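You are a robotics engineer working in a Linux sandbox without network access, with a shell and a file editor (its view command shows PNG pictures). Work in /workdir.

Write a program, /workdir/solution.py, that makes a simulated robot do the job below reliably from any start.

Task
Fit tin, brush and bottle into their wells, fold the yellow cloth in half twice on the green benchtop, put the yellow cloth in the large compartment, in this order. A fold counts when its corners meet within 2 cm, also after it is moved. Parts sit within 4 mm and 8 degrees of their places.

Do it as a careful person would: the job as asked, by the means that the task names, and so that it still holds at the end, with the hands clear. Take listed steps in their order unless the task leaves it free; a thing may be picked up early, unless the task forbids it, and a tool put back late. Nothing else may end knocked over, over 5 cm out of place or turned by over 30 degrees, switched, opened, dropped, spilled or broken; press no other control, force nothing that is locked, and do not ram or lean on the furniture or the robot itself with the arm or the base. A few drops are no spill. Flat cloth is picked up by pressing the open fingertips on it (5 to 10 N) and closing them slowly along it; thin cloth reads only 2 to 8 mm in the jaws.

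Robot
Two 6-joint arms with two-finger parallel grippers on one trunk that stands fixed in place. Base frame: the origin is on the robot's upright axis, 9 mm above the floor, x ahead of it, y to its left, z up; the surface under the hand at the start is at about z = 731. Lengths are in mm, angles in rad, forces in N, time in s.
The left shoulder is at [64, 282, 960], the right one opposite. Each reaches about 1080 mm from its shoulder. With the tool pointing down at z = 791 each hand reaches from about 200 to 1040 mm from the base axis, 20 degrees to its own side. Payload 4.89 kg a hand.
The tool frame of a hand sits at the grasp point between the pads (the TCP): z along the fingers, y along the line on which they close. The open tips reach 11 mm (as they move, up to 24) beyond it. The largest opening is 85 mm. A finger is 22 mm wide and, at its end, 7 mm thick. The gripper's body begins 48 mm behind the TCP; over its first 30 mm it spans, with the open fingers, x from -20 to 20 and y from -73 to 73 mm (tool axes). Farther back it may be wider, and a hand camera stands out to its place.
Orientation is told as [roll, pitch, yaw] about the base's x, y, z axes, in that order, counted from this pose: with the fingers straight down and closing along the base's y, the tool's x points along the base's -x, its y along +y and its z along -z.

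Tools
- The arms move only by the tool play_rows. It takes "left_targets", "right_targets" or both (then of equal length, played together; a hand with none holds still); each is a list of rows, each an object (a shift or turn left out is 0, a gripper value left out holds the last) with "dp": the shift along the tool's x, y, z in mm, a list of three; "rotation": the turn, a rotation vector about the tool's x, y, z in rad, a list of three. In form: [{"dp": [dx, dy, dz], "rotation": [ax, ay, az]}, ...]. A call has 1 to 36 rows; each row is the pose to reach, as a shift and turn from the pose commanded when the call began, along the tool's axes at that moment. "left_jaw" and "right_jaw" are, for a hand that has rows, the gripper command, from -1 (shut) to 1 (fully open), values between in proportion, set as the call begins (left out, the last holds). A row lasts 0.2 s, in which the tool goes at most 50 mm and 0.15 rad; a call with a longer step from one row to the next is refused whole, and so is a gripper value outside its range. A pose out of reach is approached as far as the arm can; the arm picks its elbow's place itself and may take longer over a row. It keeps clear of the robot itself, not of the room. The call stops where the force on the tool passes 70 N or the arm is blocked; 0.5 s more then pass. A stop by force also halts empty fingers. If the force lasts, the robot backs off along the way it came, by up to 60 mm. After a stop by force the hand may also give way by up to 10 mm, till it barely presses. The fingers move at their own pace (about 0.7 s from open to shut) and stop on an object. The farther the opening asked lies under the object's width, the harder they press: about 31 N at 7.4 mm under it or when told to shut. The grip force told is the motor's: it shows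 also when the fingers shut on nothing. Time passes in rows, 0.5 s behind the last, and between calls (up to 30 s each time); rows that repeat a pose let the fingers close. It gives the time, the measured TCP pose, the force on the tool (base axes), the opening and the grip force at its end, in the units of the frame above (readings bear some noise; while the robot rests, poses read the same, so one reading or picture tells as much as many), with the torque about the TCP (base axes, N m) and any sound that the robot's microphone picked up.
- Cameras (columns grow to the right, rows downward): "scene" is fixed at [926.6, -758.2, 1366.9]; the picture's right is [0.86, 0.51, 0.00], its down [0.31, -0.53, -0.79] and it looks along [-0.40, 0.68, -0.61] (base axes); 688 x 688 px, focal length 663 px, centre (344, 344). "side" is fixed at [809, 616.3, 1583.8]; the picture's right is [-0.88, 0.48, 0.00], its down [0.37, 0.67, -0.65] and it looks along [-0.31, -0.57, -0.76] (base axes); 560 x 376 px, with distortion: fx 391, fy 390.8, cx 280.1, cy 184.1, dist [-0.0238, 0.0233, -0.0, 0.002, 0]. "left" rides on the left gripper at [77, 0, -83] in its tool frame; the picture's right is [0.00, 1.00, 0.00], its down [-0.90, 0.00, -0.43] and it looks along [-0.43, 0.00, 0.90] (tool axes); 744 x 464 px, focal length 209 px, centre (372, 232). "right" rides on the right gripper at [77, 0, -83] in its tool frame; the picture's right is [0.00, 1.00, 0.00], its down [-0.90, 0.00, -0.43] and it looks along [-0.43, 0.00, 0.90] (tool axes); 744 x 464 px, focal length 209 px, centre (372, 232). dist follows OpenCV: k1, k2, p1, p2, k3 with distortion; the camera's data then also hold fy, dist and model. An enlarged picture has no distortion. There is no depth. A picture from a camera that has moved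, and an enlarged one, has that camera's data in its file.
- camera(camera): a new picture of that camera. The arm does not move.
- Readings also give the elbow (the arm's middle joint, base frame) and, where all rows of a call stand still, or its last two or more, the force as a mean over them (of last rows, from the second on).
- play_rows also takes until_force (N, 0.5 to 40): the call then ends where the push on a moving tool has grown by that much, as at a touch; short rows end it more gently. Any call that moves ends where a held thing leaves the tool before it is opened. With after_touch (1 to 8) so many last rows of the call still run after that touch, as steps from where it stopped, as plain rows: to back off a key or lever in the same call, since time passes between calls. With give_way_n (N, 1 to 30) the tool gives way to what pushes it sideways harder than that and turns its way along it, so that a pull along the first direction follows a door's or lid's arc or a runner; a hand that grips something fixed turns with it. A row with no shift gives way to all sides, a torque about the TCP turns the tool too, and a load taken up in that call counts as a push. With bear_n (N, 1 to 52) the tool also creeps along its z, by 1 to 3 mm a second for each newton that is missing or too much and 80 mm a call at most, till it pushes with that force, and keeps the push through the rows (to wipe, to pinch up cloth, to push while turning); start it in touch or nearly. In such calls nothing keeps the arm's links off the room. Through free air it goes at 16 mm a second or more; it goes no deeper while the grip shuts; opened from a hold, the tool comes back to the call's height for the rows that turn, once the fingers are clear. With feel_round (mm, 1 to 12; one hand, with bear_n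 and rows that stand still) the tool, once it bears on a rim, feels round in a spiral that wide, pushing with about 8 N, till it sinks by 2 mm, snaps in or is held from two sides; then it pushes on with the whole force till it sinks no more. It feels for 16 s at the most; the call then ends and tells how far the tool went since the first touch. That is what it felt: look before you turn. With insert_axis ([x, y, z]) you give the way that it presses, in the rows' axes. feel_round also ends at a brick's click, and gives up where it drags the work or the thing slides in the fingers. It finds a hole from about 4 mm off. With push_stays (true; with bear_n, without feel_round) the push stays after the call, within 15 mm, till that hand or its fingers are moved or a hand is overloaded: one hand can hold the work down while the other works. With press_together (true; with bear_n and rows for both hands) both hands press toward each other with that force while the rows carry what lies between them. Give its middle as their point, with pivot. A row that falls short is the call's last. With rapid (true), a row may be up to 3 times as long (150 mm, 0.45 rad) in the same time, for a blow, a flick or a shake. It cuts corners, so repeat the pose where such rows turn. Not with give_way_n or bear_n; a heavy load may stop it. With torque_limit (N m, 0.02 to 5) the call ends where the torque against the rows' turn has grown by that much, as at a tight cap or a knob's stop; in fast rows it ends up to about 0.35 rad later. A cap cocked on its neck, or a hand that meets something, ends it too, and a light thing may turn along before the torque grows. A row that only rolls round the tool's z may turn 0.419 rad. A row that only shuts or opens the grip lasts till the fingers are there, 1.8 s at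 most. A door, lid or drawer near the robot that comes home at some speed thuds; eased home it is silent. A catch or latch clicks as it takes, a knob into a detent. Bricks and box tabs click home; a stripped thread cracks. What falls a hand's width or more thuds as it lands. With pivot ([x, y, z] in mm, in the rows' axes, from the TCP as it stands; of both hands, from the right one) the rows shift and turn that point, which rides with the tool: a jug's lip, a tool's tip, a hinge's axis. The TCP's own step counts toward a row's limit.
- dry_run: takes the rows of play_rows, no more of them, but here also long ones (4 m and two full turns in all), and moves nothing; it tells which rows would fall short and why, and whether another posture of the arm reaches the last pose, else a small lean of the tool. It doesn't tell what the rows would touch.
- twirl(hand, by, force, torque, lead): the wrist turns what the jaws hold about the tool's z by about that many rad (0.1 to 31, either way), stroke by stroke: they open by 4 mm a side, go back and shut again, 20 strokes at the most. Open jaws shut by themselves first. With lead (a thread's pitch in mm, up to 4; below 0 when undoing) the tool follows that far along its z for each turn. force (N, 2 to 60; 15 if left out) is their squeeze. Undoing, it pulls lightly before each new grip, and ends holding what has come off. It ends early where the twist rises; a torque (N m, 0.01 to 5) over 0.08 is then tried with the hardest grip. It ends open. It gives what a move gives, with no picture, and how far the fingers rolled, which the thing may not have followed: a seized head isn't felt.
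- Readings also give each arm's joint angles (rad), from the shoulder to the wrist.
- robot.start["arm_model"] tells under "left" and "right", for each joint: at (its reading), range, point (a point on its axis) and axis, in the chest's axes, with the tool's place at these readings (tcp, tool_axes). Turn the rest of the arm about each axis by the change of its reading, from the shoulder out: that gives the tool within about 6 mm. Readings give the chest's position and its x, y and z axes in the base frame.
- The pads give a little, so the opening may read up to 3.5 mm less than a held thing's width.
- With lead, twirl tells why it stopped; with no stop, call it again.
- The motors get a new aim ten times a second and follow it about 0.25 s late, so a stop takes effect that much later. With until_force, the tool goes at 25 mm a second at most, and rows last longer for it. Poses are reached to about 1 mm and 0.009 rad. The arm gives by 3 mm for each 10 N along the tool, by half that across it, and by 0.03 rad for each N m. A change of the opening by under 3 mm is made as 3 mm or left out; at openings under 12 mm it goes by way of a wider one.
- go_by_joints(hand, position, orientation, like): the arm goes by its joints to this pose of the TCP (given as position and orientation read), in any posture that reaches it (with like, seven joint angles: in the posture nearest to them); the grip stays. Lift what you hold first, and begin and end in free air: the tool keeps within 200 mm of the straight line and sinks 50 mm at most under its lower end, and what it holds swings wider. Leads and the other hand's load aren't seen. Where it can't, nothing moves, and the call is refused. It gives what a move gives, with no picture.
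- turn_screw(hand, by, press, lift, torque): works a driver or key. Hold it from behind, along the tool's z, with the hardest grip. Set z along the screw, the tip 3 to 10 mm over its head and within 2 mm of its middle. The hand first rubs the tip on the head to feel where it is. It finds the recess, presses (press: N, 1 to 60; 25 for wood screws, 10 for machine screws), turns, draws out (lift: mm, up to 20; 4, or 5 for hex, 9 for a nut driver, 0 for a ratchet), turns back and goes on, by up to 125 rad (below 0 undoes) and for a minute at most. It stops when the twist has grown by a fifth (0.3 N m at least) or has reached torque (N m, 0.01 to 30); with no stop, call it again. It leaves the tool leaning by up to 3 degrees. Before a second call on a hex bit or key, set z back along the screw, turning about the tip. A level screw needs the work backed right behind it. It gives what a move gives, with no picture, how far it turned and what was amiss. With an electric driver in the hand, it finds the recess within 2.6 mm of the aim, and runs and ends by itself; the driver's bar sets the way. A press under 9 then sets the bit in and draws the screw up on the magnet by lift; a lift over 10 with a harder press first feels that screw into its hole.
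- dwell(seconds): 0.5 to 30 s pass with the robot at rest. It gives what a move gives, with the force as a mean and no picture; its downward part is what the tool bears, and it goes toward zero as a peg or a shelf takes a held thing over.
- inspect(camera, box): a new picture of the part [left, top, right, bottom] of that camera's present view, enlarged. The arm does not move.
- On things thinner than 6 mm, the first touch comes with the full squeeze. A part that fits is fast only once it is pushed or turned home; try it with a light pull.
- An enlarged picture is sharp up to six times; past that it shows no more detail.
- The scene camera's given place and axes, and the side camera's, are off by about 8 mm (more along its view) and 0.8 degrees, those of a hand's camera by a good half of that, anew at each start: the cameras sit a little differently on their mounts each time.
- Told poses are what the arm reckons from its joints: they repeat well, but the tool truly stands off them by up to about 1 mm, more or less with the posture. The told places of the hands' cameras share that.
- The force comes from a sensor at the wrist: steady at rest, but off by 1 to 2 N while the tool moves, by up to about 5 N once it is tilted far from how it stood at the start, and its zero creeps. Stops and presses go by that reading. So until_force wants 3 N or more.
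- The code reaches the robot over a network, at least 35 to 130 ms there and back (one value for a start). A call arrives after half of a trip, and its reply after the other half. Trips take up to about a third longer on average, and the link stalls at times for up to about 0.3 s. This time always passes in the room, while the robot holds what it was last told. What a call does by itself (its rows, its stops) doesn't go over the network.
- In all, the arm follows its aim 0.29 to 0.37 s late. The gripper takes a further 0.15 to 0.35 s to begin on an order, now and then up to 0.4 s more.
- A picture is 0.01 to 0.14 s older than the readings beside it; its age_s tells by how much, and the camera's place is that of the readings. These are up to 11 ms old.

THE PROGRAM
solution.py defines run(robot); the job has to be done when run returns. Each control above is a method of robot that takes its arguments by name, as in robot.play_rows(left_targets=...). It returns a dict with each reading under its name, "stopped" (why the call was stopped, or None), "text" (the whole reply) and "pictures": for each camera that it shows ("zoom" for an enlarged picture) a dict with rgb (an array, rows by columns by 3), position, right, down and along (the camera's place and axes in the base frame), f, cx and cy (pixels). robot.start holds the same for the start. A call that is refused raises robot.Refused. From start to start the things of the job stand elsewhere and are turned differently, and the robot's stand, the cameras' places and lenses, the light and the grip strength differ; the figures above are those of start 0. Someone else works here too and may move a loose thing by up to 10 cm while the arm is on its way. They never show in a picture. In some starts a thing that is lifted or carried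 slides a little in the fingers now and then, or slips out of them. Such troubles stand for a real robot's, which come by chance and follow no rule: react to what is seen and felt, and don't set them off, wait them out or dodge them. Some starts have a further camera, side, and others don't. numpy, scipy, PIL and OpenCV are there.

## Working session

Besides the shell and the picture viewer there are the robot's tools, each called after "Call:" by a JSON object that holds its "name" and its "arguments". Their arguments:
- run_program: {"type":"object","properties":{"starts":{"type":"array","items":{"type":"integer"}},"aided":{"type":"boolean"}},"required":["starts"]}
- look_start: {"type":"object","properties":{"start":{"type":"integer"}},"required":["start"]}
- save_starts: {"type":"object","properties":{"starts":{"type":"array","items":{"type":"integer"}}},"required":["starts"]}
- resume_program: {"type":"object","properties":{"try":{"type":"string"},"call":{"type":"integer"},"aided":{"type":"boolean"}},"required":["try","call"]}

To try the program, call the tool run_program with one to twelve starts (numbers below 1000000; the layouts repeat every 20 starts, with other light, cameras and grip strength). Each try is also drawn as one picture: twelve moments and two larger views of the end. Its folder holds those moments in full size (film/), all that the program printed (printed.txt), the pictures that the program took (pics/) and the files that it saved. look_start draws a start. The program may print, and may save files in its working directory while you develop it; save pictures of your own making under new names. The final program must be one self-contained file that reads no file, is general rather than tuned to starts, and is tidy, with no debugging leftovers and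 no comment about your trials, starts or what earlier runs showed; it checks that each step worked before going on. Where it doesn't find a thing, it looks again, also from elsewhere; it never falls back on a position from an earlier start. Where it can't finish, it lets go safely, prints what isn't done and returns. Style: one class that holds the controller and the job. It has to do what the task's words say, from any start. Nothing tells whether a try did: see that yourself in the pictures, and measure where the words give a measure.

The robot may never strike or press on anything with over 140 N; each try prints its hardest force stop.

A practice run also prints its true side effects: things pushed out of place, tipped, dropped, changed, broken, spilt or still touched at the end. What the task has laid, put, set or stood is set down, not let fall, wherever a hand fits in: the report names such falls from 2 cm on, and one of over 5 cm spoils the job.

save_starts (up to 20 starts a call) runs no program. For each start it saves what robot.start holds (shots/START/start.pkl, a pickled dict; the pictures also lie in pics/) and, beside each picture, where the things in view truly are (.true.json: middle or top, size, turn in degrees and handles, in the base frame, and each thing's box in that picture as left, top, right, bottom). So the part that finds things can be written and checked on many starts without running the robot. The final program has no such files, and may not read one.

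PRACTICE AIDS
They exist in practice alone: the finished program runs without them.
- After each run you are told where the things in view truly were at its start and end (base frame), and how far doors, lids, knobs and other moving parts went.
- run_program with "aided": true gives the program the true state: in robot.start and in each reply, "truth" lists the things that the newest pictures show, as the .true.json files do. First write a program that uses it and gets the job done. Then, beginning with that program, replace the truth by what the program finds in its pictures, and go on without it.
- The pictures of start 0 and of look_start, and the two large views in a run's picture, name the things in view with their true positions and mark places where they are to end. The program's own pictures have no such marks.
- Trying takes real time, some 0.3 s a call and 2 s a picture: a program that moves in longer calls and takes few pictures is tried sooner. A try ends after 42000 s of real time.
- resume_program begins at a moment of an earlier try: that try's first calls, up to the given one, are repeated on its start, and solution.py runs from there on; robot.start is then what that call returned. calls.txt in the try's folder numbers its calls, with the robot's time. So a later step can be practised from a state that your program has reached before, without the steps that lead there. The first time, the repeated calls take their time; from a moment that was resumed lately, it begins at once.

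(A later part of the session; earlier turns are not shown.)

```bash
cd /workdir && cat src/40_parts.py src/90_job.py dev.py
```

```text
    # ----------------------------------------------------------------- parts

    def box_outline(self, margin=0.0):
        return placed(rectangle(np.add(BOX_HALF, margin)) + BOX_MIDDLE, self.box)

    def well(self, name):
        return vec(*placed((0, PARTS[name]["well"]), self.box), self.box[2] + np.pi / 2)

    @staticmethod
    def region(polygon, points):
        """The mask of a plan view's cells that lie within a polygon."""
        cells = (polygon - points[0, 0]) / (points[1, 1] - points[0, 0])
        return cv2.fillPoly(np.zeros(points.shape[:2], np.uint8), [np.int32(np.round(cells[:, ::-1]))], 1) > 0

    def cloth_mask(self, colours, points, share=0.72):
        """The cells that are about as yellow as the yellowest large patch on the bench."""
        tints = self.tints(colours)
        cell = points[1, 0, 0] - points[0, 0, 0]
        warm = tints["warm"] & ~tints["red"] & self.region(self.bench, points)
        levels = np.sort(tints["yellowness"][warm & ~tints["dark"]])[::-1]
        count = int(5000 / cell ** 2)
        return warm & (tints["yellowness"] > max(share * levels[count], 0.42 * share)) if len(levels) > count else warm & False

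    def spot_part(self, name, view):
        """The rough place of a part in a view, by its colour and shape."""
        part, cell = PARTS[name], 2.0
        colours, points = self.plan_view(view, (700, 0), (450, 900), self.bench_z + part["outline_z"], cell)
        tints = self.tints(colours)
        if name == "brush":
            mask = tints["warm"] & ~tints["red"] & ~self.cloth_mask(colours, points)
            mask &= ~self.region(placed(rectangle(np.add(INSERT_HALF, 8)), self.box), points)
        else:
            mask = tints["red" if name == "tin" else "blue"]
        allowed = self.region(self.bench, points)
        offsets = np.dstack(np.mgrid[-28:29, -28:29]) * cell
        best, found = 0.45, None
        for angle in np.arange(0, np.pi, np.pi / 18) if name == "brush" else (0.0,):
            beyond = (abs(turned(offsets, -angle)) - part["half"]).max(axis=-1) if name == "brush" \
                else norm(offsets) - part["half"][0]
            inner, ring = beyond < -1, (beyond > 3) & (beyond < 12)
            score = cv2.filter2D(np.float32(mask), -1, inner / inner.sum() - 0.9 * ring / ring.sum()) * allowed
            if score.max() > best:
                best, found = score.max(), vec(*points[np.unravel_index(score.argmax(), score.shape)], angle)
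        return found

    def note_things(self, view):
        """Notes where the loose parts and the crumpled cloth lie, to keep clear of them."""
        for name in PARTS:
            found = None if name in self.seated else self.spot_part(name, view)
            if found is not None:
                self.places[name] = found
        colours, points = self.plan_view(view, (700, 0), (450, 900), self.bench_z + 15, 2.0)
        patches = self.blobs(ndimage.binary_opening(self.cloth_mask(colours, points)), points, least=5000)
        if patches:
            self.heap = patches[0][::4]

    def obstacles(self, but):
        """Points [x, y, height] along the rims of everything on the bench but one part."""
        def rim(corners):
            return np.vstack([np.linspace(a, b, 30) for a, b in zip(corners, np.roll(corners, -1, axis=0))])

        rims = [(rim(self.box_outline()), BOX_HEIGHT)]
        if self.heap is not None:
            rims.append((self.heap, HEAP_HEIGHT))
        for name, part in PARTS.items():
            shape = self.outline((part["half"][0] if name == "brush" else part["width"] / 2, part["width"] / 2))[:, :2]
            if name in self.seated:
                rims.append((placed(shape, self.well(name)), BOX_HEIGHT - WELL_DEPTH + part["height"]))
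            elif name != but and name in self.places:
                rims.append((placed(shape, self.places[name]), part["height"]))
        return np.vstack([np.column_stack([points, np.full(len(points), height)]) for points, height in rims])

    def finger_room(self, name, xy, yaw, opening, foot=0.0):
        """The least gap between the hand, about to take a part, and the things around it."""
        things = self.obstacles(name)
        over_tips = things[:, 2] - foot - PARTS[name]["tips"]
        offsets = abs(turned(things[:, :2] - xy, -yaw))
        beyond = offsets - np.column_stack([np.full(len(things), 14.0),
                                            opening / 2 + np.interp(over_tips, [15, 60], [10, 34])])
        return norm(np.maximum(beyond, 0))[over_tips > -3].min(initial=60.0)

    def grasp_yaw(self, hand, name, place):
        if name == "brush":
            return self.easy_yaw(hand, place, place[2])
        straight = self.arm_bearing(hand, place)
        return straight + max(np.arange(-1.5, 1.6, 0.15), key=lambda twist: min(35, self.finger_room(
            name, place[:2], straight + twist, PARTS[name]["width"] + 16)) - 3 * abs(twist))

    def fit_part(self, name, view, rough, foot):
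        """Fits a part's outline in a view from above. Gives its place and the height of its foot."""
        part, image = PARTS[name], view["image"]
        shade = image[..., 2] - image[..., 0] if name == "bottle" else image[..., 0] - image[..., 1]
        place, z, _, share = self.fit_outline(view, shade, self.outline(part["half"]), rough,
                                              self.bench_z + foot + part["outline_z"], (8, 4, 2))
        return (place, z - self.bench_z - part["outline_z"]) if share > 0.6 else None

    def look_down_on(self, hand, name, place, yaw, foot=0.0):
        part = PARTS[name]
        self.travel(hand, self.vantage(hand, place[:2], 215 + foot, yaw, spare=5), part["width"] + 16, rest=2)
        return self.look(hand, rectangle((58, 58)) + place[:2], self.bench_z + foot + part["outline_z"])

    def hand_for(self, xy):
        return "right" if self.spare_reach("right", pose(xy, self.bench_z + 135)) > 25 else "left"

    def locate(self, name):
        """Measures a standing part from straight above. Gives the hand to take it, and its place."""
        for _ in range(6):
            if name not in self.places:
                self.places[name] = self.search("the " + name, lambda view: self.spot_part(name, view))
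            rough = self.places[name]
            hand = self.hand_for(rough)
            view = self.look_down_on(hand, name, rough, self.grasp_yaw(hand, name, rough))
            seen = self.spot_part(name, view)
            fit = None if seen is None else self.fit_part(name, view, seen, 0.0)
            if fit is not None:
                self.places[name] = fit[0]
                if norm((fit[0] - rough)[:2]) < 12:
                    return hand, fit[0]
            else:
                del self.places[name]
                self.rise(hand, 280)
                self.note_things(self.look(hand))
        raise RuntimeError(f"the {name} could not be measured")

    def holds(self, hand, name):
        return abs(self.opening(hand) - PARTS[name]["width"] + 1) < 3.5

    def let_go(self, hand, name):
        self.grip({hand: PARTS[name]["width"] + 10})
        self.move({hand: at_height(self.where(hand), self.where(hand)[2] + 60)}, step=20)

    def take(self, hand, name, place):
        """Grips a part. Gives its place as seen from the hand, or None if it was missed."""
        part = PARTS[name]
        grasp = pose(place, self.bench_z + part["tips"] + tip_length(part["width"]), self.grasp_yaw(hand, name, place))
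        over = at_height(grasp, grasp[2] + part["height"] - part["tips"] + 12)
        self.move({hand: [at_height(over, self.where(hand)[2]), over]})
        self.settle(hand, over)
        if not self.touch_down(hand, grasp[2], force=6, step=5):
            here = self.where(hand)
            self.grip({hand: 0}, rows=6)
            if self.holds(hand, name):
                along = (place[:2] - here[:2]) @ heading(here[3])
                return vec(along, 0, 0)
        self.let_go(hand, name)
        return None

    def clear_height(self, name, start, end):
        """How high a carried part's foot has to be on the way from start to end."""
        things = self.obstacles(name)
        share = np.clip((things[:, :2] - start) @ (end - start) / max(norm(end - start) ** 2, 1), 0, 1)
        distance = norm(things[:, :2] - start - share[:, None] * (end - start))
        sweep = max(PARTS[name]["half"][0] + 22, PARTS[name]["width"] / 2 + 30)
        below = np.interp(distance, [sweep, sweep + 1, 110, 111], [0, 45, 70, 500])
        return max((things[:, 2] - below).max(), 0) + 14

    def carry(self, hand, name, goal):
        """Carries a part to over `goal`, a pose at which its foot would stand on the bench."""
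        start = self.where(hand)
        routes = [[start, goal]]
        for share in (0.0, 0.3, 0.6, 0.85):
            for aside in (-160, -80, 80, 160):
                via = start + (goal - start) * share
                via[:2] += aside * turned(unit((goal - start)[:2]), np.pi / 2)
                if depth_inside(self.bench, via) > 50 and self.spare_reach(hand, via) > 30:
                    routes.append([start, via, goal])

        def lifted(route):
            stops = np.vstack([route[0]] + [np.linspace(a, b, int(norm((b - a)[:2]) / 40) + 2)[1:]
                                            for a, b in zip(route, route[1:])])
            legs = [self.clear_height(name, a[:2], b[:2]) for a, b in zip(stops, stops[1:])]
            stops[:, 2] = goal[2] + np.maximum(legs[:1] + legs, legs + legs[-1:])
            return stops

        stops = min(map(lifted, routes), key=lambda way: np.sum((way[:, 2] - goal[2] + 10) ** 2))
        return self.move({hand: stops}, step=30) and self.holds(hand, name)

    def handover_spot(self, name):
        """A bare spot that both hands reach."""
        things = self.obstacles(name)[:, :2]

        def merit(xy):
            reach = min(self.spare_reach(hand, pose(xy, self.bench_z + 135)) for hand in HANDS)
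            room = min(norm(things - xy).min(), depth_inside(self.bench, xy), -depth_inside(self.box_outline(), xy))
            return min(reach - 40, room - 60, 70) - 0.02 * norm(xy - self.places[name][:2])

        return max((vec(x, y) for x in range(360, 860, 25) for y in range(-300, 400, 25)), key=merit)

    def hand_over(self, name):
        """Sets the part in the left hand down where the right hand reaches it."""
        spot, here = self.handover_spot(name), self.where("left")
        yaw = self.easy_yaw("left", spot, self.arm_bearing("right", spot)) if name == "brush" else here[3]
        if self.carry("left", name, pose(spot, here[2], yaw)):
            self.touch_down("left", here[2] - 4)
        self.places[name] = vec(*self.where("left")[:2], self.where("left")[3])
        self.let_go("left", name)

    def insert(self, name, in_hand):
        """Brings the part in the right hand to its well and lowers it in."""
        part, well = PARTS[name], self.well(name)
        yaw = self.easy_yaw("right", well, well[2] if name == "brush" else self.box[2])
        goal = pose(well[:2] - turned(in_hand[:2], yaw), self.where("right")[2], yaw)
        rim, floor = goal[2] + BOX_HEIGHT, goal[2] + BOX_HEIGHT - WELL_DEPTH
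        if self.carry("right", name, goal):
            self.settle("right", at_height(goal, rim + 7))
            self.touch_down("right", floor - 4, step=2.5)
            if self.where("right")[2] > floor + 3:
                self.grip({"right": 0}, bear_n=8, feel_round=4)
        self.places[name] = vec(*self.where("right")[:2], self.where("right")[3])
        self.let_go("right", name)

    def sits_in_well(self, name):
        well, foot = self.well(name), BOX_HEIGHT - WELL_DEPTH
        view = self.look_down_on("right", name, well, self.where("right")[3], foot)
        fit = self.fit_part(name, view, well, foot)
        return fit is not None and norm((fit[0] - well)[:2]) < 2.5 and abs(fit[1] - foot) < 5

    def fit_into_well(self, name):
        for _ in range(8):
            self.measure_box(self.easy_yaw("right", self.box, self.box[2]))
            hand, place = self.locate(name)
            in_hand = self.take(hand, name, place)
            if in_hand is None:
                continue
            if hand == "left":
                self.hand_over(name)
                continue
            self.insert(name, in_hand)
            if self.sits_in_well(name):
                self.seated.append(name)
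                return
        raise RuntimeError(f"the {name} would not go into its well")

    # ------------------------------------------------------------------- job

    def run(self):
        self.survey()
        for name in PARTS:
            self.fit_into_well(name)


def run(robot):
    BootCareJob(robot).run()


# ---------------- development harness (not part of the final program)
import pickle, time, traceback, functools, base64, zlib
np.set_printoptions(precision=2, suppress=True, linewidth=220)
_LOG = open('log.txt', 'w')
def log(*a):
    _LOG.write(' '.join(str(x) for x in a) + '\n'); _LOG.flush()
def brief(x):
    if isinstance(x, dict) and 'image' in x: return f"<view {x.get('n')}>"
    if isinstance(x, dict): return '{' + ', '.join(f'{k}:{brief(v)}' for k, v in x.items()) + '}'
    if isinstance(x, np.ndarray): return str(x).replace('\n', '') if x.size <= 16 else f'<{x.shape}>'
    if isinstance(x, (tuple, list)): return '(' + ', '.join(brief(v) for v in x[:8]) + ')'
    if isinstance(x, (float, np.floating)): return '%.2f' % x
    if callable(x): return 'fn'
    return str(x)
class Spy:
    def __init__(s, robot):
        s.robot = robot; s.start = robot.start; s.Refused = robot.Refused; s.n = 0; s.truth = {}; s.pic = None; s.note(robot.start)
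    def note(s, r):
        for x in r.get('truth') or []: s.truth[x['name']] = x
        if r.get('pictures'): s.pic = list(r['pictures'].values())[0]
    def __getattr__(s, name):
        def call(**kw):
            r = getattr(s.robot, name)(**kw); s.n += 1; s.note(r)
            if r.get('stopped') and 'as much as was asked' not in r['stopped']: log('   STOP', s.n, r['stopped'])
            extra = [l for l in r['text'].split('\n') if 'sound' in l or 'heard' in l or 'short' in l or 'felt' in l]
            if extra and name != 'dry_run': log('   TEXT', s.n, [l[:10] + l[l.find('('):][:75] if '(' in l else l for l in extra])
            return r
        return call
class Dev(BootCareJob):
    depth = 0
    def __init__(s, robot):
        super().__init__(Spy(robot))
    def state(s): return {k: v for k, v in s.__dict__.items() if k not in ('robot', 'reading', 'depth') and not callable(v)}
    def mark(s, tag):
        pickle.dump(dict(state=s.state(), call=s.robot.n, start={k: ({c: {a: (b if a != 'rgb' else b.shape) for a, b in p.items()} for c, p in v.items()} if k == 'pictures' else v) for k, v in s.robot.start.items() if k in ('arm_model', 'pictures')}), open(f'mark_{tag}.pk', 'wb')); log('MARK', tag, 'call', s.robot.n)
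    def restore(s, blob):
        d = pickle.loads(zlib.decompress(base64.b64decode(blob))); s.__dict__.update(d['state'])
        st = dict(s.robot.start); st['arm_model'] = d['start']['arm_model']
        st['pictures'] = {c: dict(p, rgb=np.zeros(p['rgb'], np.uint8)) for c, p in d['start']['pictures'].items()}
        s.robot.start = st
        s.reading = s.robot.dwell(seconds=0.5)
    def look(s, hand, *a, **k):
        v = super().look(hand, *a, **k); v['n'] = s.robot.n
        cv2.imwrite(f'v{s.robot.n:03d}.png', s.robot.pic['rgb'][:, :, ::-1])
        pickle.dump(dict(view={k: x for k, x in v.items() if k != 'image'}, truth=dict(s.robot.truth), state=s.state(), where={h: s.where(h) for h in HANDS}, width={h: s.opening(h) for h in HANDS}), open(f'v{s.robot.n:03d}.pkl', 'wb'))
        return v
    def true(s, key):
        for n, t in s.robot.truth.items():
            if key in n: return t
    def tell(s, key):
        t = s.true(key)
        return '' if not t else str({k: t[k] for k in ('centre', 'yaw', 'tilt', 'own_corners', 'lies_open', 'top_z', 'top') if k in t}).replace('.0', '').replace("'", '')
def trace(*names):
    for name in names:
        def make(name, f):
            @functools.wraps(f)
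            def g(s, *a, **k):
                s.depth += 1
                try: r = f(s, *a, **k)
                finally: s.depth -= 1
                key = next((x for x in a if isinstance(x, str) and x in PARTS), None)
                log(' ' * s.depth + f"[{s.robot.n} {s.reading['time']:.0f}s] {name}({', '.join(brief(x) for x in a)}) -> {brief(r)}", s.tell(key) if key else '')
                return r
            return g
        setattr(Dev, name, make(name, getattr(Dev, name)))
def guarded(f):
    def run(robot):
        s = Dev(robot); t = time.time()
        try: f(s)
        except Exception: log(traceback.format_exc()); print(traceback.format_exc().strip().split('\n')[-1][:200])
        log('END', s.reading['time'], 'real', time.time() - t, 'cpu', time.process_time())
    return run
def cheat(s):
    t = s.true('benchtop'); s.bench_z = t['top'][2]; a = np.radians(t['yaw'] + 90)
    s.bench = placed(rectangle((345, 610)), vec(*t['top'][:2], a))
    s.box = vec(*(vec(*s.true('care box')['centre'][:2]) + 103 * heading(a)), a)
    s.T = vec(*t['top'][:2], a)
def tplace(s, name):
    t = s.true(name); return vec(*t['centre'][:2], np.radians(t['yaw']))
```

```bash
cd /workdir && cat src/50_spread.py src/60_fold.py
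```

```text
    # ------------------------------------------------------ spreading the cloth

    def choose_stage(self):
        """The place for the spread cloth: on the bench, clear of the box and in reach of both hands."""
        corners = cv2.boxPoints(cv2.minAreaRect(contour(self.bench)))
        angle = wrap(bearing(max(corners[1] - corners[0], corners[2] - corners[1], key=norm)) - np.pi / 2, np.pi)
        half = CLOTH_SIDE / 2

        def merit(stage):
            square = placed(rectangle((half, half)), stage)
            on_bench = min(depth_inside(self.bench, corner) for corner in square)
            off_box = -max(depth_inside(square, point) for point in resampled(self.box_outline(), 20))
            reach = min(self.spare_reach(hand, self.tip_pose(placed((ahead, SIDE[hand] * 130), stage), 0, 0, lean))
                        for hand in HANDS for ahead, lean in ((half, (0, 0)), (-half, LAYING_LEAN * heading(angle))))
            return 3 * min(on_bench - 30, 0) + min(2 * (off_box - 100), 0.1 * (100 - off_box)) + min(reach, 60)

        places = [vec(*turned((x, y), angle), angle) for x in range(400, 760, 10) for y in range(-200, 300, 20)]
        self.stage = max(places, key=merit)

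    def stage_corners(self):
        return placed(rectangle((CLOTH_SIDE / 2, CLOTH_SIDE / 2)), self.stage)

    def spot_cloth(self, view, middle=(700, 0), half=(450, 900), cell=2.0):
        """The cloth's outline in a view."""
        colours, points = self.plan_view(view, middle, half, self.bench_z + 3, cell)
        mask = self.cloth_mask(colours, points, 0.5) & ~self.region(placed(rectangle(INSERT_HALF), self.box), points)
        patches = self.blobs(ndimage.binary_opening(mask), points, least=5000)
        if not patches:
            return None
        return resampled(ndimage.gaussian_filter1d(resampled(patches[0], 1.0), 1.5, axis=0, mode="wrap"), 2.0)

    def see_cloth(self, expected):
        """The cloth's outline from above; `expected` holds points around which it should lie."""
        for _ in range(5):
            corners = cv2.boxPoints(cv2.minAreaRect(contour(expected)))
            short, long = sorted((corners[1] - corners[0], corners[2] - corners[1]), key=norm)
            middle, height = corners.mean(axis=0), np.clip(norm(short) + 170, 330, 500)
            period = np.pi if norm(long) > norm(short) + 60 else np.pi / 2
            poses = {hand: self.vantage(hand, middle, height, self.easy_yaw(hand, middle, bearing(short), period))
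                     for hand in HANDS}
            hand = max(HANDS, key=lambda h: self.spare_reach(h, pose(middle, self.bench_z + 100)))
            self.travel(hand, poses[hand], OPEN, rest=2)
            view = self.look(hand)
            outline = self.spot_cloth(view)
            if outline is None:
                expected = self.search("the cloth", self.spot_cloth)
                continue
            expected = outline
            pixels = self.project(view, outline, self.bench_z) / view["centre"]
            if pixels.min() > 0.03 and pixels[:, 0].max() < 1.97 and pixels[:, 1].max() < 1.02:
                middle, half = (outline.max(axis=0) + outline.min(axis=0)) / 2, np.ptp(outline, axis=0) / 2 + 25
                view = self.look(hand, outline + 30 * unit(outline - middle), self.bench_z)
                sharper = self.spot_cloth(view, middle, half, 1.0)
                return outline if sharper is None else sharper
        raise RuntimeError("the cloth could not be seen whole")

    @staticmethod
    def bends(outline, reach):
        """How far the outline turns left at each point, and its outward direction, over `reach` points."""
        ahead, behind = unit(np.roll(outline, -reach, axis=0) - outline), unit(outline - np.roll(outline, reach, axis=0))
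        return wrap(bearing(ahead.T) - bearing(behind.T)), unit(turned(ahead + behind, -np.pi / 2))

    def cloth_tips(self, outline):
        """The outline's points that could be corners: index and how much each looks like a true one."""
        fine, middle, wide = (self.bends(outline, reach)[0] for reach in (5, 12, 22))
        sharpness = fine + middle
        peaks = (sharpness == ndimage.maximum_filter1d(sharpness, 25, mode="wrap")) & (middle > 0.6)
        likeness = -abs(middle - 1.6) - 0.6 * abs(wide - 1.6) - 1.5 * np.maximum(1.3 - fine, 0)
        return [(index, likeness[index]) for index in np.flatnonzero(peaks)]

    def hold_pairs(self, outline):
        """Pairs of outline points to lift the cloth by, those first that look like the ends of one hem."""
        tips, pairs, count = self.cloth_tips(outline), [], len(outline)
        notches = np.maximum(-self.bends(outline, 6)[0] - 0.15, 0) / 6
        for first, first_likeness in tips:
            for second, second_likeness in tips:
                between = np.arange(first, first + (second - first) % count) % count
                length = 2.0 * len(between)
                hem = np.interp(length - CLOTH_SIDE, [-150, -40, -8, 15, 70], [-1.5, -0.6, 0, 0, -1.5])
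                hem = max(hem - notches[between].sum(), -2)
                repeated = all(norm(outline[[first, second]] - spot).min() < 60 for spot in self.let_go_at)
                if 140 < norm(outline[first] - outline[second]) < CLOTH_SIDE + 40:
                    pairs.append((first_likeness + second_likeness + hem - 0.7 * repeated, first, second))
        return [list(pair[1:]) for pair in sorted(pairs, reverse=True)]

    def pinch_pose(self, hand, point, outward, inset, away_from=None):
        """The pose whose jaws close across the cloth's rim at a point, or None if it is out of reach."""
        xy, across = point - inset * outward, turned(outward, np.pi / 2)
        yaw = self.easy_yaw(hand, xy, bearing(across))
        if away_from is not None and norm(away_from - xy) < 230 and heading(yaw) @ unit(away_from - xy) < -0.2:
            yaw = self.easy_yaw(hand, xy, yaw + np.pi, 2 * np.pi)
        q = self.reaching(hand, xy, 0, yaw, across=across)
        return q if self.spare_reach(hand, q) > 10 and abs(q[3] - yaw) < 0.01 else None

    def approaches(self, grips):
        return {hand: self.way_to(hand, drawn_back(q, 100)) + [drawn_back(q, 35)] for hand, q in grips.items()}

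    def press_on(self, grips, gap, force):
        """Sets the fingertips down at these poses and presses them on the cloth."""
        if len(grips) == 1:
            self.withdraw(OTHER[next(iter(grips))])
        self.move(self.approaches(grips), jaws=dict.fromkeys(grips, gap))
        self.move({hand: drawn_back(q, 6) for hand, q in grips.items()}, step=5, until_force=5)
        self.grip(dict.fromkeys(grips, gap), rows=6, bear_n=force)

    def pinch(self, grips, gap, inward=None, force=7):
        """Presses the open fingertips on the cloth and shuts them. With `inward`, they first push it that
        way by as much as the shutting draws it back. Gives the hands that hold it."""
        self.press_on(grips, gap, force)
        if inward is not None:
            self.move({hand: self.where(hand) + pose(inward * gap / 2, 0) for hand in grips}, step=5, rest=1, bear_n=force)
        self.grip(dict.fromkeys(grips, 0), rows=7, bear_n=force)
        if self.reading["stopped"]:
            self.grip(dict.fromkeys(grips, 0), bear_n=force)
        return [hand for hand in grips if self.has_cloth(hand)]

    def has_cloth(self, hand):
        return 1.0 < self.opening(hand) < 30

    def draw_off(self, hands):
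        clear = {hand: drawn_back(self.where(hand), 50) for hand in hands}
        self.move({hand: [q, at_height(q, max(q[2], self.bench_z + 130))] for hand, q in clear.items()}, step=17)

    def release(self, hands):
        """Opens the jaws a little and draws the fingers off the cloth."""
        self.grip(dict.fromkeys(hands, 24))
        self.draw_off(hands)

    def trail(self, hand, start, end, height):
        """Draws the cloth in one hand from over start down to end, and lets go."""
        yaw = self.where(hand)[3]
        self.move({hand: [self.reaching(hand, self.fingertips(hand)[:2], height, yaw),
                          self.reaching(hand, start, height, yaw), self.reaching(hand, end, 14, yaw)]}, step=25)
        self.release([hand])

    def lay_out(self):
        """Lifts the cloth by two corners, draws it taut, and lays it on the stage. Tells whether it was laid."""
        splay = np.pi / 4
        half, start = CLOTH_SIDE / 2, {hand: self.fingertips(hand)[:2] for hand in HANDS}
        swing = wrap(self.stage[2] + np.pi / 2 - bearing(start["left"] - start["right"]))
        yaws = {hand: self.where(hand)[3] + swing for hand in HANDS}

        def holding(hand, width, ahead, height, laid=0.0, last_lean=0.0):
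            yaw = yaws[hand] + wrap(self.stage[2] + np.pi / 2 - yaws[hand], np.pi) - SIDE[hand] * laid * splay
            lean = (1 - laid) * vec(0, -SIDE[hand] * splay) + laid * last_lean * heading(-SIDE[hand] * splay)
            return self.reaching(hand, placed((ahead, SIDE[hand] * width / 2), self.stage), height, yaw,
                                 turned(lean, self.stage[2]))

        slack = max(norm(start["left"] - start["right"]) - 10, 150)
        if self.move({hand: [self.reaching(hand, start[hand], 130, self.where(hand)[3]),
                             holding(hand, slack, half + 25, 335)] for hand in HANDS}, step=25, rest=2):
            self.move({hand: holding(hand, CLOTH_SIDE + 50, half + 25, 335) for hand in HANDS}, step=5, until_force=3)
        taut = norm(self.fingertips("left") - self.fingertips("right"))
        if taut > CLOTH_SIDE + 40 or not all(map(self.has_cloth, HANDS)):
            return False
        stops = ((half + 20, 305, 0), (half - 45, 225, 0.1), (55 - half, 40, 0.9), (25 - half, 15, 1))
        for lean in LAYING_LEAN * vec(1, 0.85, 0.7, 0.45, 0):
            paths = {hand: [holding(hand, taut - 8, *stop, lean) for stop in stops] for hand in HANDS}
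            if self.can_move({hand: path + [drawn_back(path[-1], 50)] for hand, path in paths.items()}):
                break
        if not self.move(paths, step=25):
            return False
        self.let_go_at = [self.fingertips(hand)[:2] for hand in HANDS]
        self.release(HANDS)
        return True

    def lift_and_lay(self, points, outwards):
        """Takes the cloth at two points of its rim and lays it out. Tells whether the hands got there."""
        for hand in HANDS:
            self.withdraw(hand)
        for order in (1, -1):
            leftward = heading(self.stage[2] + np.pi / 2)
            chosen = dict(zip(HANDS, np.argsort(-points @ leftward)[::order]))
            grips = {hand: self.pinch_pose(hand, points[i], outwards[i], 14, points[1 - i]) for hand, i in chosen.items()}
            if (unit(points[chosen["left"]] - points[chosen["right"]]) @ leftward > -0.35
                    and all(q is not None for q in grips.values()) and self.can_move(self.approaches(grips))):
                break
        else:
            return False
        self.chosen = {hand: points[i] for hand, i in chosen.items()}
        self.let_go_at = points
        if len(self.pinch(grips, 44)) < 2:
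            self.release(HANDS)
        elif not self.lay_out():
            holding = [hand for hand in HANDS if self.has_cloth(hand)][:1]
            self.release([hand for hand in HANDS if hand not in holding])
            for hand in holding:
                self.withdraw(OTHER[hand])
                self.trail(hand, placed((0, -SIDE[hand] * 160), self.stage), placed((0, SIDE[hand] * 200), self.stage), 380)
        return True

    def loosen(self, outline):
        """One attempt at opening up the crumpled cloth. Gives points around which it lies afterwards."""
        outward, pairs = self.bends(outline, 14)[1], self.hold_pairs(outline)
        for pair in pairs[:1] if norm(outline.mean(axis=0) - self.stage[:2]) > 140 else pairs[:6]:
            if self.lift_and_lay(outline[pair], outward[pair]):
                return self.stage_corners()
        return self.fetch(outline, pairs[0] if pairs else range(0, len(outline), 10))

    def fetch(self, outline, choices):
        """Drags the cloth onto the stage by the chosen point that leads the way."""
        outward, middle = self.bends(outline, 14)[1], outline.mean(axis=0)
        way = unit(self.stage[:2] - middle)
        for index in sorted(choices, key=lambda i: -outline[i] @ way) + list(np.argsort(-outline @ way)[::8]):
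            for hand in sorted(HANDS, key=lambda h: norm(self.arm_base(h) - outline[index])):
                grip = self.pinch_pose(hand, outline[index], outward[index], 14)
                if grip is not None:
                    self.chosen = {hand: outline[index]}
                    end = self.stage[:2] + 130 * way
                    if self.pinch({hand: grip}, 44):
                        self.trail(hand, end - 30 * way, end, 25)
                        return outline + 0.6 * (end - outline[index])
                    self.release([hand])
                    return outline
        raise RuntimeError("the cloth lies out of reach")

    def cloth_corners(self, outline):
        """The corners (near right, far right, far left, near left) of the quadrilateral whose sides fit
        the outline, and how far the outline strays from it at the most."""
        corners = np.float64(cv2.boxPoints(cv2.minAreaRect(contour(outline))))
        corners = corners[np.argsort(wrap(bearing((corners - corners.mean(axis=0)).T) - self.stage[2]))]
        for _ in range(2):
            normals, offsets = [], []
            for start, end in zip(corners, np.roll(corners, -1, axis=0)):
                along, across = turned(outline - start, -bearing(end - start)).T
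                on_side = (abs(along / norm(end - start) - 0.5) < 0.42) & (abs(across) < 45)
                if on_side.sum() < 10:
                    return corners, np.inf
                dx, dy, x, y = cv2.fitLine(contour(outline[on_side]), cv2.DIST_HUBER, 0, 0.01, 0.01)[:, 0]
                normals.append((-dy, dx))
                offsets.append(dx * y - dy * x)
            corners = np.array([np.linalg.lstsq([normals[i - 1], normals[i]], [offsets[i - 1], offsets[i]], rcond=None)[0]
                                for i in range(4)])
        strays = [abs(depth_inside(corners, point)) for point in outline]
        return corners, max(strays + [abs(depth_inside(outline, corner)) for corner in corners])

    def iron(self, strokes):
        """Flattens curled hems. A stroke is a start and a direction: one fingertip pins the cloth at
        the start while the opening jaws push the other along."""
        grips = {}
        for hand, (start, outward) in strokes.items():
            across = turned(outward, np.pi / 2)
            grips[hand] = self.reaching(hand, start, 0, self.easy_yaw(hand, start, bearing(across)), 0.03 * outward, across)
        if len(grips) > 1 and not self.can_move(self.approaches(grips)):
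            for hand in grips:
                self.iron({hand: strokes[hand]})
            return
        self.press_on(grips, 0, force=10)
        for opening in range(10, 71, 10):
            sink = min(tip_length(opening) - tip_length(opening - 10), 0)
            self.move({hand: self.where(hand) + pose(5 * outward, sink) for hand, (_, outward) in strokes.items()},
                      jaws=dict.fromkeys(grips, opening), rest=1, bear_n=10)
        self.draw_off(grips)

    def handier(self, xy):
        return max(HANDS, key=lambda hand: self.spare_reach(hand, self.tip_pose(xy, 0, 0)))

    def spread(self, expected):
        """Works the cloth until it lies flat on the stage. Gives its corners."""
        ironed = np.full(4, np.inf)
        for _ in range(30):
            outline = self.see_cloth(expected)
            corners, stray = self.cloth_corners(outline)
            square = stray < 60 and abs(norm(corners - np.roll(corners, 1, axis=0)) - CLOTH_SIDE - 3).max() < 16
            bluntness = np.array([-depth_inside(outline, corner) for corner in corners])
            tips = outline[[norm(outline - corner).argmin() for corner in corners]]
            diagonals = unit(corners - corners.mean(axis=0))
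            if square and norm(corners - self.stage_corners()).max() < 85:
                if stray < 12 and bluntness.max() < (6 if np.isinf(ironed[0]) else 8):
                    return corners
                curled = np.flatnonzero((bluntness > 6) & (bluntness < ironed - 3))
                for i in curled:
                    outward = unit(unit(corners[i] - tips[i]) + diagonals[i])
                    self.iron({self.handier(corners[i]): (corners[i] - max(60, 2 * bluntness[i] + 18) * outward, outward)})
                if len(curled):
                    expected, ironed = corners, bluntness
                    continue
            expected, ironed = self.stage_corners(), np.full(4, np.inf)
            if not (square and self.lift_and_lay(tips[1:3], diagonals[1:3])):
                expected = self.loosen(outline)
        raise RuntimeError("the cloth would not lie flat")

    # ------------------------------------------------------ folding the cloth

    def fold_paths(self, fold, hands, carried, targets, splays):
        """For each hand: the pinch at its corner, the arc to the target, and the stroke that unrolls the hem."""
        way = unit((targets - carried).sum(axis=0))
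        across = turned(way, np.pi / 2)
        across *= np.sign(across @ (carried[1] - carried[0]))
        paths = {}
        for hand, corner, target, inward, splay in zip(hands, carried, targets, (across, -across), splays):
            start = corner + fold["inset"] * inward + PINCH_DEPTH * way
            end = target + fold["inset"] * inward + (fold["beyond"] - PINCH_DEPTH) * way
            yaw = self.easy_yaw(hand, (start + end) / 2, bearing(inward), 2 * np.pi)
            apex = 0.42 * norm(end - start)
            arc = ((0.03, 25), (0.3, 0.85 * apex), (0.5, apex), (0.7, 0.75 * apex), (0.9, 35), (1, fold["low"]))
            stops = [(start + share * (end - start), height) for share, height in arc]
            stops.append((end + (PINCH_DEPTH + 5) * way, fold["lowest"]))
            paths[hand] = [self.reaching(hand, start - PINCH_GAP / 2 * way, 0, yaw, splay * inward + fold["tilt"] * way,
                                         across=across)]
            paths[hand] += [self.reaching(hand, xy, height, yaw, splay * inward) for xy, height in stops]
        return paths

    def plan_fold(self, fold, carried, targets):
        """Paths along which the two arms get past each other, with the hands as upright as can be."""
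        for splay in (0.0, 0.3, 0.4, 0.5, 0.6)[int(norm(carried[0] - carried[1]) < 250):]:
            for share in (0.5, 0.0, 1.0):
                for hands in (HANDS, HANDS[::-1]):
                    paths = self.fold_paths(fold, hands, carried, targets, (splay * share, splay * (1 - share)))
                    approaches = self.approaches({hand: path[0] for hand, path in paths.items()})
                    if self.can_move({hand: approaches[hand] + paths[hand] for hand in HANDS}):
                        self.dev_note("plan", (splay, share, hands))
                        return paths
        return None

    def fold_over(self, fold, corners):
        """Lays two corners of the cloth, one in each hand, on the other two and presses them down."""
        carried, targets = corners[fold["carried"]], corners[fold["targets"]]
        for hand in HANDS:
            self.withdraw(hand)
        paths = self.plan_fold(fold, carried, targets)
        if paths is None:
            return False
        way = unit((targets - carried).sum(axis=0))
        if len(self.pinch({hand: path[0] for hand, path in paths.items()}, PINCH_GAP, way)) < 2:
            self.release(HANDS)
            return False
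        self.move({hand: path[1:-1] for hand, path in paths.items()}, step=15, rest=1)
        self.dev_note("down", 0)
        self.grip(dict.fromkeys(HANDS, 20))
        self.move({hand: path[-1] for hand, path in paths.items()}, step=5)
        self.grip(dict.fromkeys(HANDS, 20), rows=6, bear_n=6)
        self.dev_note("say", "pressed")
        self.move({hand: at_height(self.where(hand), self.bench_z + 130) for hand in HANDS}, step=15)
        return True

    def stow(self, corners, gap=50, depth=39):
        """Takes the folded cloth by its spine and draws it over the rim into the large compartment."""
        spine, leftward = (corners[0] + corners[1]) / 2, unit(corners[2] + corners[3] - corners[0] - corners[1])
        yaw = self.easy_yaw("right", spine, bearing(leftward) + np.pi / 2)
        if not self.pinch({"right": self.reaching("right", spine + (depth - gap / 2) * leftward, 0, yaw, 0.12 * leftward)}, gap, leftward):
            self.release(["right"])
            return False
        middle, inward = placed(COMPARTMENT_MIDDLE, self.box), heading(self.box[2] - np.pi / 2)
        turn = wrap(bearing(-inward) - bearing(leftward))
        self.move({"right": [self.tip_pose(spine, 25, yaw)] + [
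            self.tip_pose(middle + along * inward, height, yaw + turn)
            for along, height in ((-150, 48), (-40, 48), (10, 30), (90 - depth, 18))]}, step=15, rest=1)
        self.release(["right"])
        return True
```

```bash
cd /workdir && cat exp/n0.py exp/n2.py exp/m0.py exp/s2.py
```

```text
def offs(s, tag, c):
    o = own(s); out = unit(c - c.mean(0)); r = []
    for x, d in zip(c, out):
        p = o[norm(o[:, :2] - x).argmin()]; e = turned(p[:2] - x, -bearing(d)); r.append('(%d %d z%d)' % (round(-e[0]), round(e[1]), round(p[2] - s.bench_z)))
    log('OFFS', tag, ' '.join(r))
def rel1(s, tag):
    c = own(s); p = np.column_stack([tovu(s, c), c[:, 2] - s.bench_z])[s.order]; p[:2, :2] -= p[0, :2]; p[2:, :2] -= p[3, :2]
    log('REL', tag, ' '.join('(%d %d %d)' % tuple(x.round()) for x in p))
def flip(s, c, second, insets=(14, 14), beyond=0, shift=0, tilt=0.03, low=10, gap=40, depth=31, pull=0, finish='iron', pics=False):
    R = rel if second else rel1
    if not second: o = own(s)[:, :2]; s.order = [int(norm(o - c[i]).argmin()) for i in (3, 2, 1, 0)]
    carried, targets = (c[[1, 0]], c[[2, 3]]) if second else (c[[2, 1]], c[[3, 0]])
    way = unit((targets - carried).sum(0)); across = turned(way, np.pi / 2); targets = targets - shift * across; apart(s)
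    def paths_for(hands, splays):
        paths = {}
        for hand, corner, target, inward, inset, splay in zip(hands, carried, targets, (across, -across), insets, splays):
            start = corner + inset * inward + depth * way; end = target + inset * inward + (beyond - depth) * way
            yaw = s.easy_yaw(hand, (start + end) / 2, bearing(inward), 2 * np.pi); apex = 0.42 * norm(end - start)
            arc = ((0.03, 25), (0.3, 0.85 * apex), (0.5, apex), (0.7, 0.75 * apex), (0.9, 35), (1, low))
            paths[hand] = [s.reaching(hand, start - gap / 2 * way, 0, yaw, splay * inward + tilt * way, across=across)] + [s.reaching(hand, start + k * (end - start), z, yaw, splay * inward) for k, z in arc]
        return paths
    for o in ((hands, (splay * share, splay * (1 - share))) for splay in (0, 0.3, 0.4, 0.5, 0.6)[second:] for share in (0.8, 0.5, 0.2) for hands in (HANDS, HANDS[::-1])):
        paths = paths_for(*o); G = {h: p[0] for h, p in paths.items()}
        if s.can_move({h: s.approaches(G)[h] + p for h, p in paths.items()}): break
    else: raise RuntimeError('no plan')
    log('plan', brief(o)); s.pinch(G, gap, way); log('WIDTHS', [s.opening(h) for h in o[0]]); R(s, 'pinch')
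    s.move({h: p[1] for h, p in paths.items()}, step=6, rest=2)
    if not s.move({h: p[2:] for h, p in paths.items()}, step=15, rest=1): log('LOST', [s.opening(h) for h in o[0]]); s.release(G); return
    R(s, 'down'); ends = {h: s.fingertips(h)[:2] for h in o[0]}
    s.grip(dict.fromkeys(G, 20)); s.move({h: paths[h][-1] + pose(36 * way, -4) for h in G}, step=5); s.draw_off(G); R(s, 'released')
    st = {h: (e - 18 * way, way) for h, e in ends.items()}
    if second: s.iron({'left': st[o[0][1]]})
    else: s.iron(st)
    R(s, 'fold%d' % (1 + second))
def stow3(s, c, mode):
    out = unit(c[1] - c[3]); h = 'right'; M = placed(COMPARTMENT_MIDDLE, s.box); D = heading(s.box[2] - np.pi / 4); turn = wrap(bearing(D) - bearing(out))
    if mode[0] == 't': g = c[1] - 18 * out; yaw = s.easy_yaw(h, g, bearing(out), 2 * np.pi); s.pinch({h: s.tip_pose(g, 0, yaw)}, 60)
    else: g = c[1] - 14 * out; yaw = s.easy_yaw(h, g, bearing(out) + np.pi / 2, 2 * np.pi); s.pinch({h: s.tip_pose(g, 0, yaw, -0.1 * out)}, 40)
    rel(s, 'pinched')
    if mode[1] == 'h':
        s.move({h: [s.tip_pose(g - 20 * out, 100, yaw), s.tip_pose(g - 110 * out, 250, yaw)]}, step=20, rest=1); rel(s, 'hanging'); snap(s, 't900', half=170)
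        s.move({h: [s.tip_pose(M - 105 * D, 250, yaw + turn)]}, step=25, rest=3)
        s.move({h: [s.tip_pose(M + x * D, z, yaw + turn) for x, z in ((-105, 215), (-70, 170), (45, 60), (95, 16))]}, step=15, rest=1)
    else:
        s.move({h: [s.tip_pose(g, 45, yaw)] + [s.tip_pose(placed(p, vec(*M, s.box[2])), z, yaw + turn) for p, z in (((20, 120), 62), ((20, 20), 58), ((45, -35), 35), ((67, -67), 16))]}, step=15, rest=1)
    rel(s, 'laid'); s.release([h]); rel(s, 'stowed'); s.see_cloth(s.box_outline())

def crease(s, c):
    h = 'right'
    for a, b in ((c[1], c[0]), (c[1], c[2])):
        d = unit(b - a); n = turned(d, np.pi / 2); n *= np.sign(n @ (c.mean(0) - a))
        for k in (0.45, 0.62):
            p = a + k * (b - a) + 8 * n; s.press_on({h: s.tip_pose(p, 0, s.easy_yaw(h, p, bearing(n)))}, 60, 12); s.move({h: drawn_back(s.where(h), 40)}, step=15)
    s.rise(h, 130); rel(s, 'creased')
def stow4(s, c, mode):
    h = 'right'; spine, left = (c[0] + c[1]) / 2, unit(c[2] + c[3] - c[0] - c[1])
    if mode == 'step':
        gap, depth = 36, 24; yaw = s.easy_yaw(h, spine, bearing(left) + np.pi / 2)
        s.press_on({h: s.tip_pose(spine + (depth - gap / 2) * left, 0, yaw, 0.12 * left)}, gap, 7)
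        for w in (27, 18, 9, 0): s.move({h: s.where(h) + pose(left * gap / 8, 0)}, jaws={h: w}, rest=1, bear_n=7)
        s.grip({h: 0}, rows=4, bear_n=7); tipshot(s, h, f't{s.robot.n:03d}')
    else:
        depth = 6; yaw = s.easy_yaw(h, spine, bearing(-left), 2 * np.pi); s.pinch({h: s.tip_pose(spine + depth * left, 0, yaw)}, 40)
    log('WIDTH', s.opening(h)); rel(s, 'pinched')
    middle, inward = placed(COMPARTMENT_MIDDLE, s.box), heading(s.box[2] - np.pi / 2); turn = wrap(bearing(-inward) - bearing(left))
    s.move({h: [s.tip_pose(spine, 25, yaw)] + [s.tip_pose(middle + x * inward, z, yaw + turn) for x, z in ((-150, 52), (-40, 48), (10, 30), (90 - depth, 16))]}, step=15, rest=1)
    rel(s, 'laid'); s.release([h]); rel(s, 'stowed'); s.see_cloth(s.box_outline())
def reopen2(s):
    c, _ = s.cloth_corners(s.last); out = unit(c[3] - c[1]); h = s.handier(c[3]); s.chosen = None
    if s.pinch({h: s.pinch_pose(h, c[3], out, 60)}, 36, None, 6):
        s.trail(h, placed((30, -SIDE[h] * 160), s.stage), placed((30, SIDE[h] * 180), s.stage), 400)
    else: s.release([h])
@guarded
def run(s):
    s.restore(BLOB) if 'BLOB' in globals() else begin(s)
    expected = s.heap
    for cycle in range(5):
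        s.folding = 0; s.k = 0
        c = s.corners = s.spread(expected) if cycle or 'BLOB' not in globals() else s.corners
        offs(s, 'flat', c); s.mark(f'flat{cycle}'); s.folding = 1
        flip(s, c, 0, gap=44, depth=32, low=11, finish='push'); c = quadof(s)
        if abs(norm(c[0] - c[1]) - 160) < 20:
            flip(s, c, 1, tilt=0.06, low=16, beyond=0, gap=44, depth=33, finish='push'); c = quadof(s); s.mark(f'twice{cycle}')
            if abs(norm(c - np.roll(c, 1, 0)) - 160).max() < 25:
                v = (START + cycle) % 6; log('VARIANT', v)
                if v >= 3: crease(s, c); c = quadof(s)
                stow3(s, c, 'td') if v % 3 == 0 else stow4(s, c, ('step', 'tan')[v % 3 - 1])
        if s.reading['time'] > 1050 and 'BLOB' not in globals(): break
        reopen2(s); expected = s.stage_corners()
        if 'BLOB' in globals(): quadof(s); break
import os
RUN = int(os.path.basename(os.getcwd())[:3]); START = int(os.path.basename(os.getcwd()).split('start')[1])
def rel(s, tag):
    c = own(s); p = np.column_stack([tovu(s, c), c[:, 2] - s.bench_z])[s.order]; p[:, :2] -= p[0, :2]
    log('REL', tag, ' '.join('(%d %d %d)' % tuple(x.round()) for x in p), 'xy %d' % norm(p[:, None, :2] - p[None, :, :2]).max(), '3d %d' % norm(p[:, None] - p[None]).max())
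def apart(s):
    s.move({h: s.way_to(h, s.rest_pose(h)) for h in HANDS}, step=48)
def quadof(s):
    apart(s); s.corners, _ = s.cloth_corners(s.see_cloth(np.array(s.true('cloth')['corners'])[:, :2])); return s.corners
def fold1(s, c, gap=36, inset=40):
    way = unit(c[0] + c[3] - c[1] - c[2]); left = turned(way, -np.pi / 2)
    o = own(s)[:, :2]; s.order = [int(norm(o - c[i]).argmin()) for i in (3, 2, 1, 0)]
    P = dict(left=(c[2] + c[3]) / 2, right=(c[0] + c[1]) / 2); left = unit(P['left'] - P['right']); P = {h: P[h] - SIDE[h] * inset * left for h in HANDS}; w = norm(P['left'] - P['right'])
    G = {h: s.tip_pose(P[h], 0, bearing(left) - np.pi / 2 - SIDE[h] * np.pi / 2) for h in HANDS}; apart(s)
    for lean in (0.9, 0.7, 0.5, 0.3, 0):
        paths = {h: [up(G[h], 90)] + [s.reaching(h, placed((x - 70, SIDE[h] * w / 2), s.stage), z, s.stage[2] - SIDE[h] * np.pi / 2, k * lean * heading(s.stage[2])) for x, z, k in ((150, 165, 0), (140, 148, 0), (100, 110, 0.1), (30, 30, 0.9), (0, 12, 1))] for h in HANDS}
        if s.can_move({h: s.approaches(G)[h] + paths[h] + [drawn_back(paths[h][-1], 50)] for h in HANDS}): break
    s.pinch(G, gap); s.move(paths, step=15, rest=1); s.release(HANDS); log('lean', lean); rel(s, 'fold1')
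def fold2(s, c, insets, end_lean, press=False, beyond=4, gap=40, depth=31, tilt=0.08):
    carried, targets = c[[1, 0]], c[[2, 3]]; way = unit((targets - carried).sum(0)); near = turned(way, np.pi / 2); apart(s)
    def paths_for(hands, splays, lean):
        paths = {}
        for hand, corner, target, inward, inset, splay in zip(hands, carried, targets, (near, -near), insets, splays):
            if inset is None: continue
            start = corner + inset * inward + depth * way; end = target + inset * inward + (beyond - depth) * way
            yaw = s.easy_yaw(hand, (start + end) / 2, bearing(inward), 2 * np.pi); apex = 0.42 * norm(end - start)
            arc = ((0.03, 25, 0), (0.3, 0.85 * apex, 0), (0.5, apex, 0), (0.7, 0.75 * apex, 0.5), (0.9, 38, 1), (1, 20, 1))
            paths[hand] = [s.reaching(hand, start - gap / 2 * way, 0, yaw, splay * inward + tilt * way, across=near)] + [s.reaching(hand, start + k * (end - start), z, yaw, splay * inward - l * lean * way) for k, z, l in arc]
            paths[hand].append(drawn_back(paths[hand][-1], 50) if lean else s.reaching(hand, end + (depth + 5) * way, 9, yaw, splay * inward))
        return paths
    def options():
        for lean in (end_lean, 0.6, 0.45, 0) if end_lean else (0,):
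            if None in insets:
                for hands in (HANDS, HANDS[::-1]): yield hands, (0, 0), lean
            else:
                for splay in (0.3, 0.4, 0.5, 0.6)[int(sum(insets) > 40):]:
                    for share in (0.5, 0.2, 0.8):
                        for hands in (HANDS, HANDS[::-1]): yield hands, (splay * share, splay * (1 - share)), lean
    for o in options():
        paths = paths_for(*o); G = {h: p[0] for h, p in paths.items()}
        if s.can_move({h: s.approaches(G)[h] + p for h, p in paths.items()}): break
    else: raise RuntimeError('no plan')
    log('plan', o); s.pinch(G, gap, way); rel(s, 'pinch2')
    s.move({h: p[1:-1] for h, p in paths.items()}, step=15, rest=1); say(s, 'down'); rel(s, 'down')
    if o[2]: s.release(list(G))
    else:
        s.grip(dict.fromkeys(G, 20)); s.move({h: p[-1] for h, p in paths.items()}, step=5)
        if press: s.grip(dict.fromkeys(G, 20), rows=6, bear_n=6)
        s.move({h: at_height(s.where(h), s.bench_z + 130) for h in G}, step=15)
    rel(s, 'fold2')
def dpat(s, corner, out, force=8):
    h = 'left'; yaw = s.easy_yaw(h, corner, bearing(out) + np.pi / 2)
    s.travel(h, s.tip_pose(corner - 45 * out, 32, yaw), 0)
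    s.move({h: [s.tip_pose(corner - 35 * out, 20, yaw), s.tip_pose(corner - 10 * out, 11, yaw)]}, step=5)
    s.grip({h: 0}, rows=7, bear_n=force); s.move({h: s.tip_pose(corner - 10 * out, 60, yaw)}, step=12, rest=1); rel(s, 'patted')
def stow2(s, corners, gap=36, depth=24, tilt=0.12, force=7):
    spine, leftward = (corners[0] + corners[1]) / 2, unit(corners[2] + corners[3] - corners[0] - corners[1])
    yaw = s.easy_yaw("right", spine, bearing(leftward) + np.pi / 2)
    s.pinch({"right": s.reaching("right", spine + (depth - gap / 2) * leftward, 0, yaw, tilt * leftward)}, gap, leftward, force)
    middle, inward = placed(COMPARTMENT_MIDDLE, s.box), heading(s.box[2] - np.pi / 2)
    turn = wrap(bearing(-inward) - bearing(leftward))
    path = [s.tip_pose(spine, 25, yaw)] + [s.tip_pose(middle + along * inward, height, yaw + turn) for along, height in ((-150, 48), (-40, 48), (10, 30), (90 - depth, 18))]
    s.move({"right": path}, step=15, rest=1); s.release(["right"]); rel(s, 'stowed'); s.see_cloth(s.box_outline())
def reopen(s, corners):
    out = unit(corners[2] - corners[0]); h = 'left'; s.chosen = None
    if s.pinch({h: s.pinch_pose(h, corners[2], out, 50)}, 36, None, 6):
        s.trail(h, placed((30, -160), s.stage), placed((30, 200), s.stage), 380)
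    else: s.release([h])
def gaps(s):
    c = own(s); D = norm(c[:, None] - c[None]); return sorted(round(D[i, j]) for i in range(4) for j in range(i))
def clog(name):
    f = getattr(Dev, name)
    def g(s, *a, **k):
        if name == 'pinch' and getattr(s, 'chosen', None):
            c = own(s); s.picks = ' '.join('%s%d:%d' % (h[0], int(norm(c[:, :2] - i).argmin()), int(norm(c[:, :2] - i).min())) for h, i in s.chosen.items()); s.chosen = None
        r = f(s, *a, **k)
        if name == 'see_cloth':
            s.last = r; s.k = getattr(s, 'k', 0) + 1; pickle.dump(dict(outline=r, own=own(s), z=s.bench_z, view=s.robot.n, stage=s.stage, open=s.true('cloth')['lies_open'], let_go_at=s.let_go_at), open(f'o{s.robot.n:03d}.pk', 'wb'))
            cs, stray = s.cloth_corners(r)
            if s.k > 14 and not getattr(s, 'folding', 0): s.mark('stuck'); raise RuntimeError('enough')
            log(f"SEE [{s.robot.n} {s.reading['time']:.0f}s]", ' '.join('(%d %d %d)' % (*tovu(s, p), p[2] - s.bench_z) for p in own(s)), 'open', s.true('cloth')['lies_open'], 'quad', norm(cs - np.roll(cs, 1, 0)).round(), 'stray %.0f' % stray, np.round([-depth_inside(r, c) for c in cs]) if stray < 50 else '', gaps(s) if getattr(s, 'folding', 0) else '')
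        elif name == 'pinch':
            if getattr(s, 'folding', 0): say(s, name); [tipshot(s, h, f't{s.robot.n:03d}') for h in a[0]]
            else: log('  pinch', s.picks, [s.opening(h) for h in a[0]])
        elif name == 'lay_out': log('  lay_out', r, np.round(norm(s.let_go_at[0] - s.let_go_at[-1])))
        elif name in ('trail', 'iron'): log('  ' + name)
        elif name == 'see_corner':
            c = own(s)[:, :2]; log('  corner', a[0], None if r is None else (tovu(s, r) - tovu(s, c[norm(c - r).argmin()])).round(1), 'view', s.robot.n)
        return r
    setattr(Dev, name, g)
for n in ('see_cloth', 'pinch', 'lay_out', 'trail', 'release', 'iron'): clog(n)
def note(s, tag, x):
    if tag == 'say': return say(s, x)
    if tag != 'down': return log('  ', tag, x)
    say(s, 'down'); snap(s, f'd{s.robot.n:03d}', half=180)
    for h in HANDS: tipshot(s, h, f't{s.robot.n:03d}')
Dev.dev_note = note
def begin(s):
    t = s.true('benchtop'); s.T = vec(*t['top'][:2], np.radians(t['yaw'] + 90))
    s.survey(); clear_parts(s); s.choose_stage(); log('stage', tovu(s, s.stage)); s.mark('parts')
def folds(s, corners):
    s.folding = 1
    log('FOLD1', s.fold_over(FOLDS[0], corners)); corners, _ = s.cloth_corners(s.see_cloth(corners)); s.corners = corners; s.mark('once')
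    log('FOLD2', s.fold_over(FOLDS[1], corners)); corners, _ = s.cloth_corners(s.see_cloth(corners)); s.corners = corners; s.mark('twice')
    log('STOW', s.stow(corners)); s.see_cloth(s.box_outline())
```

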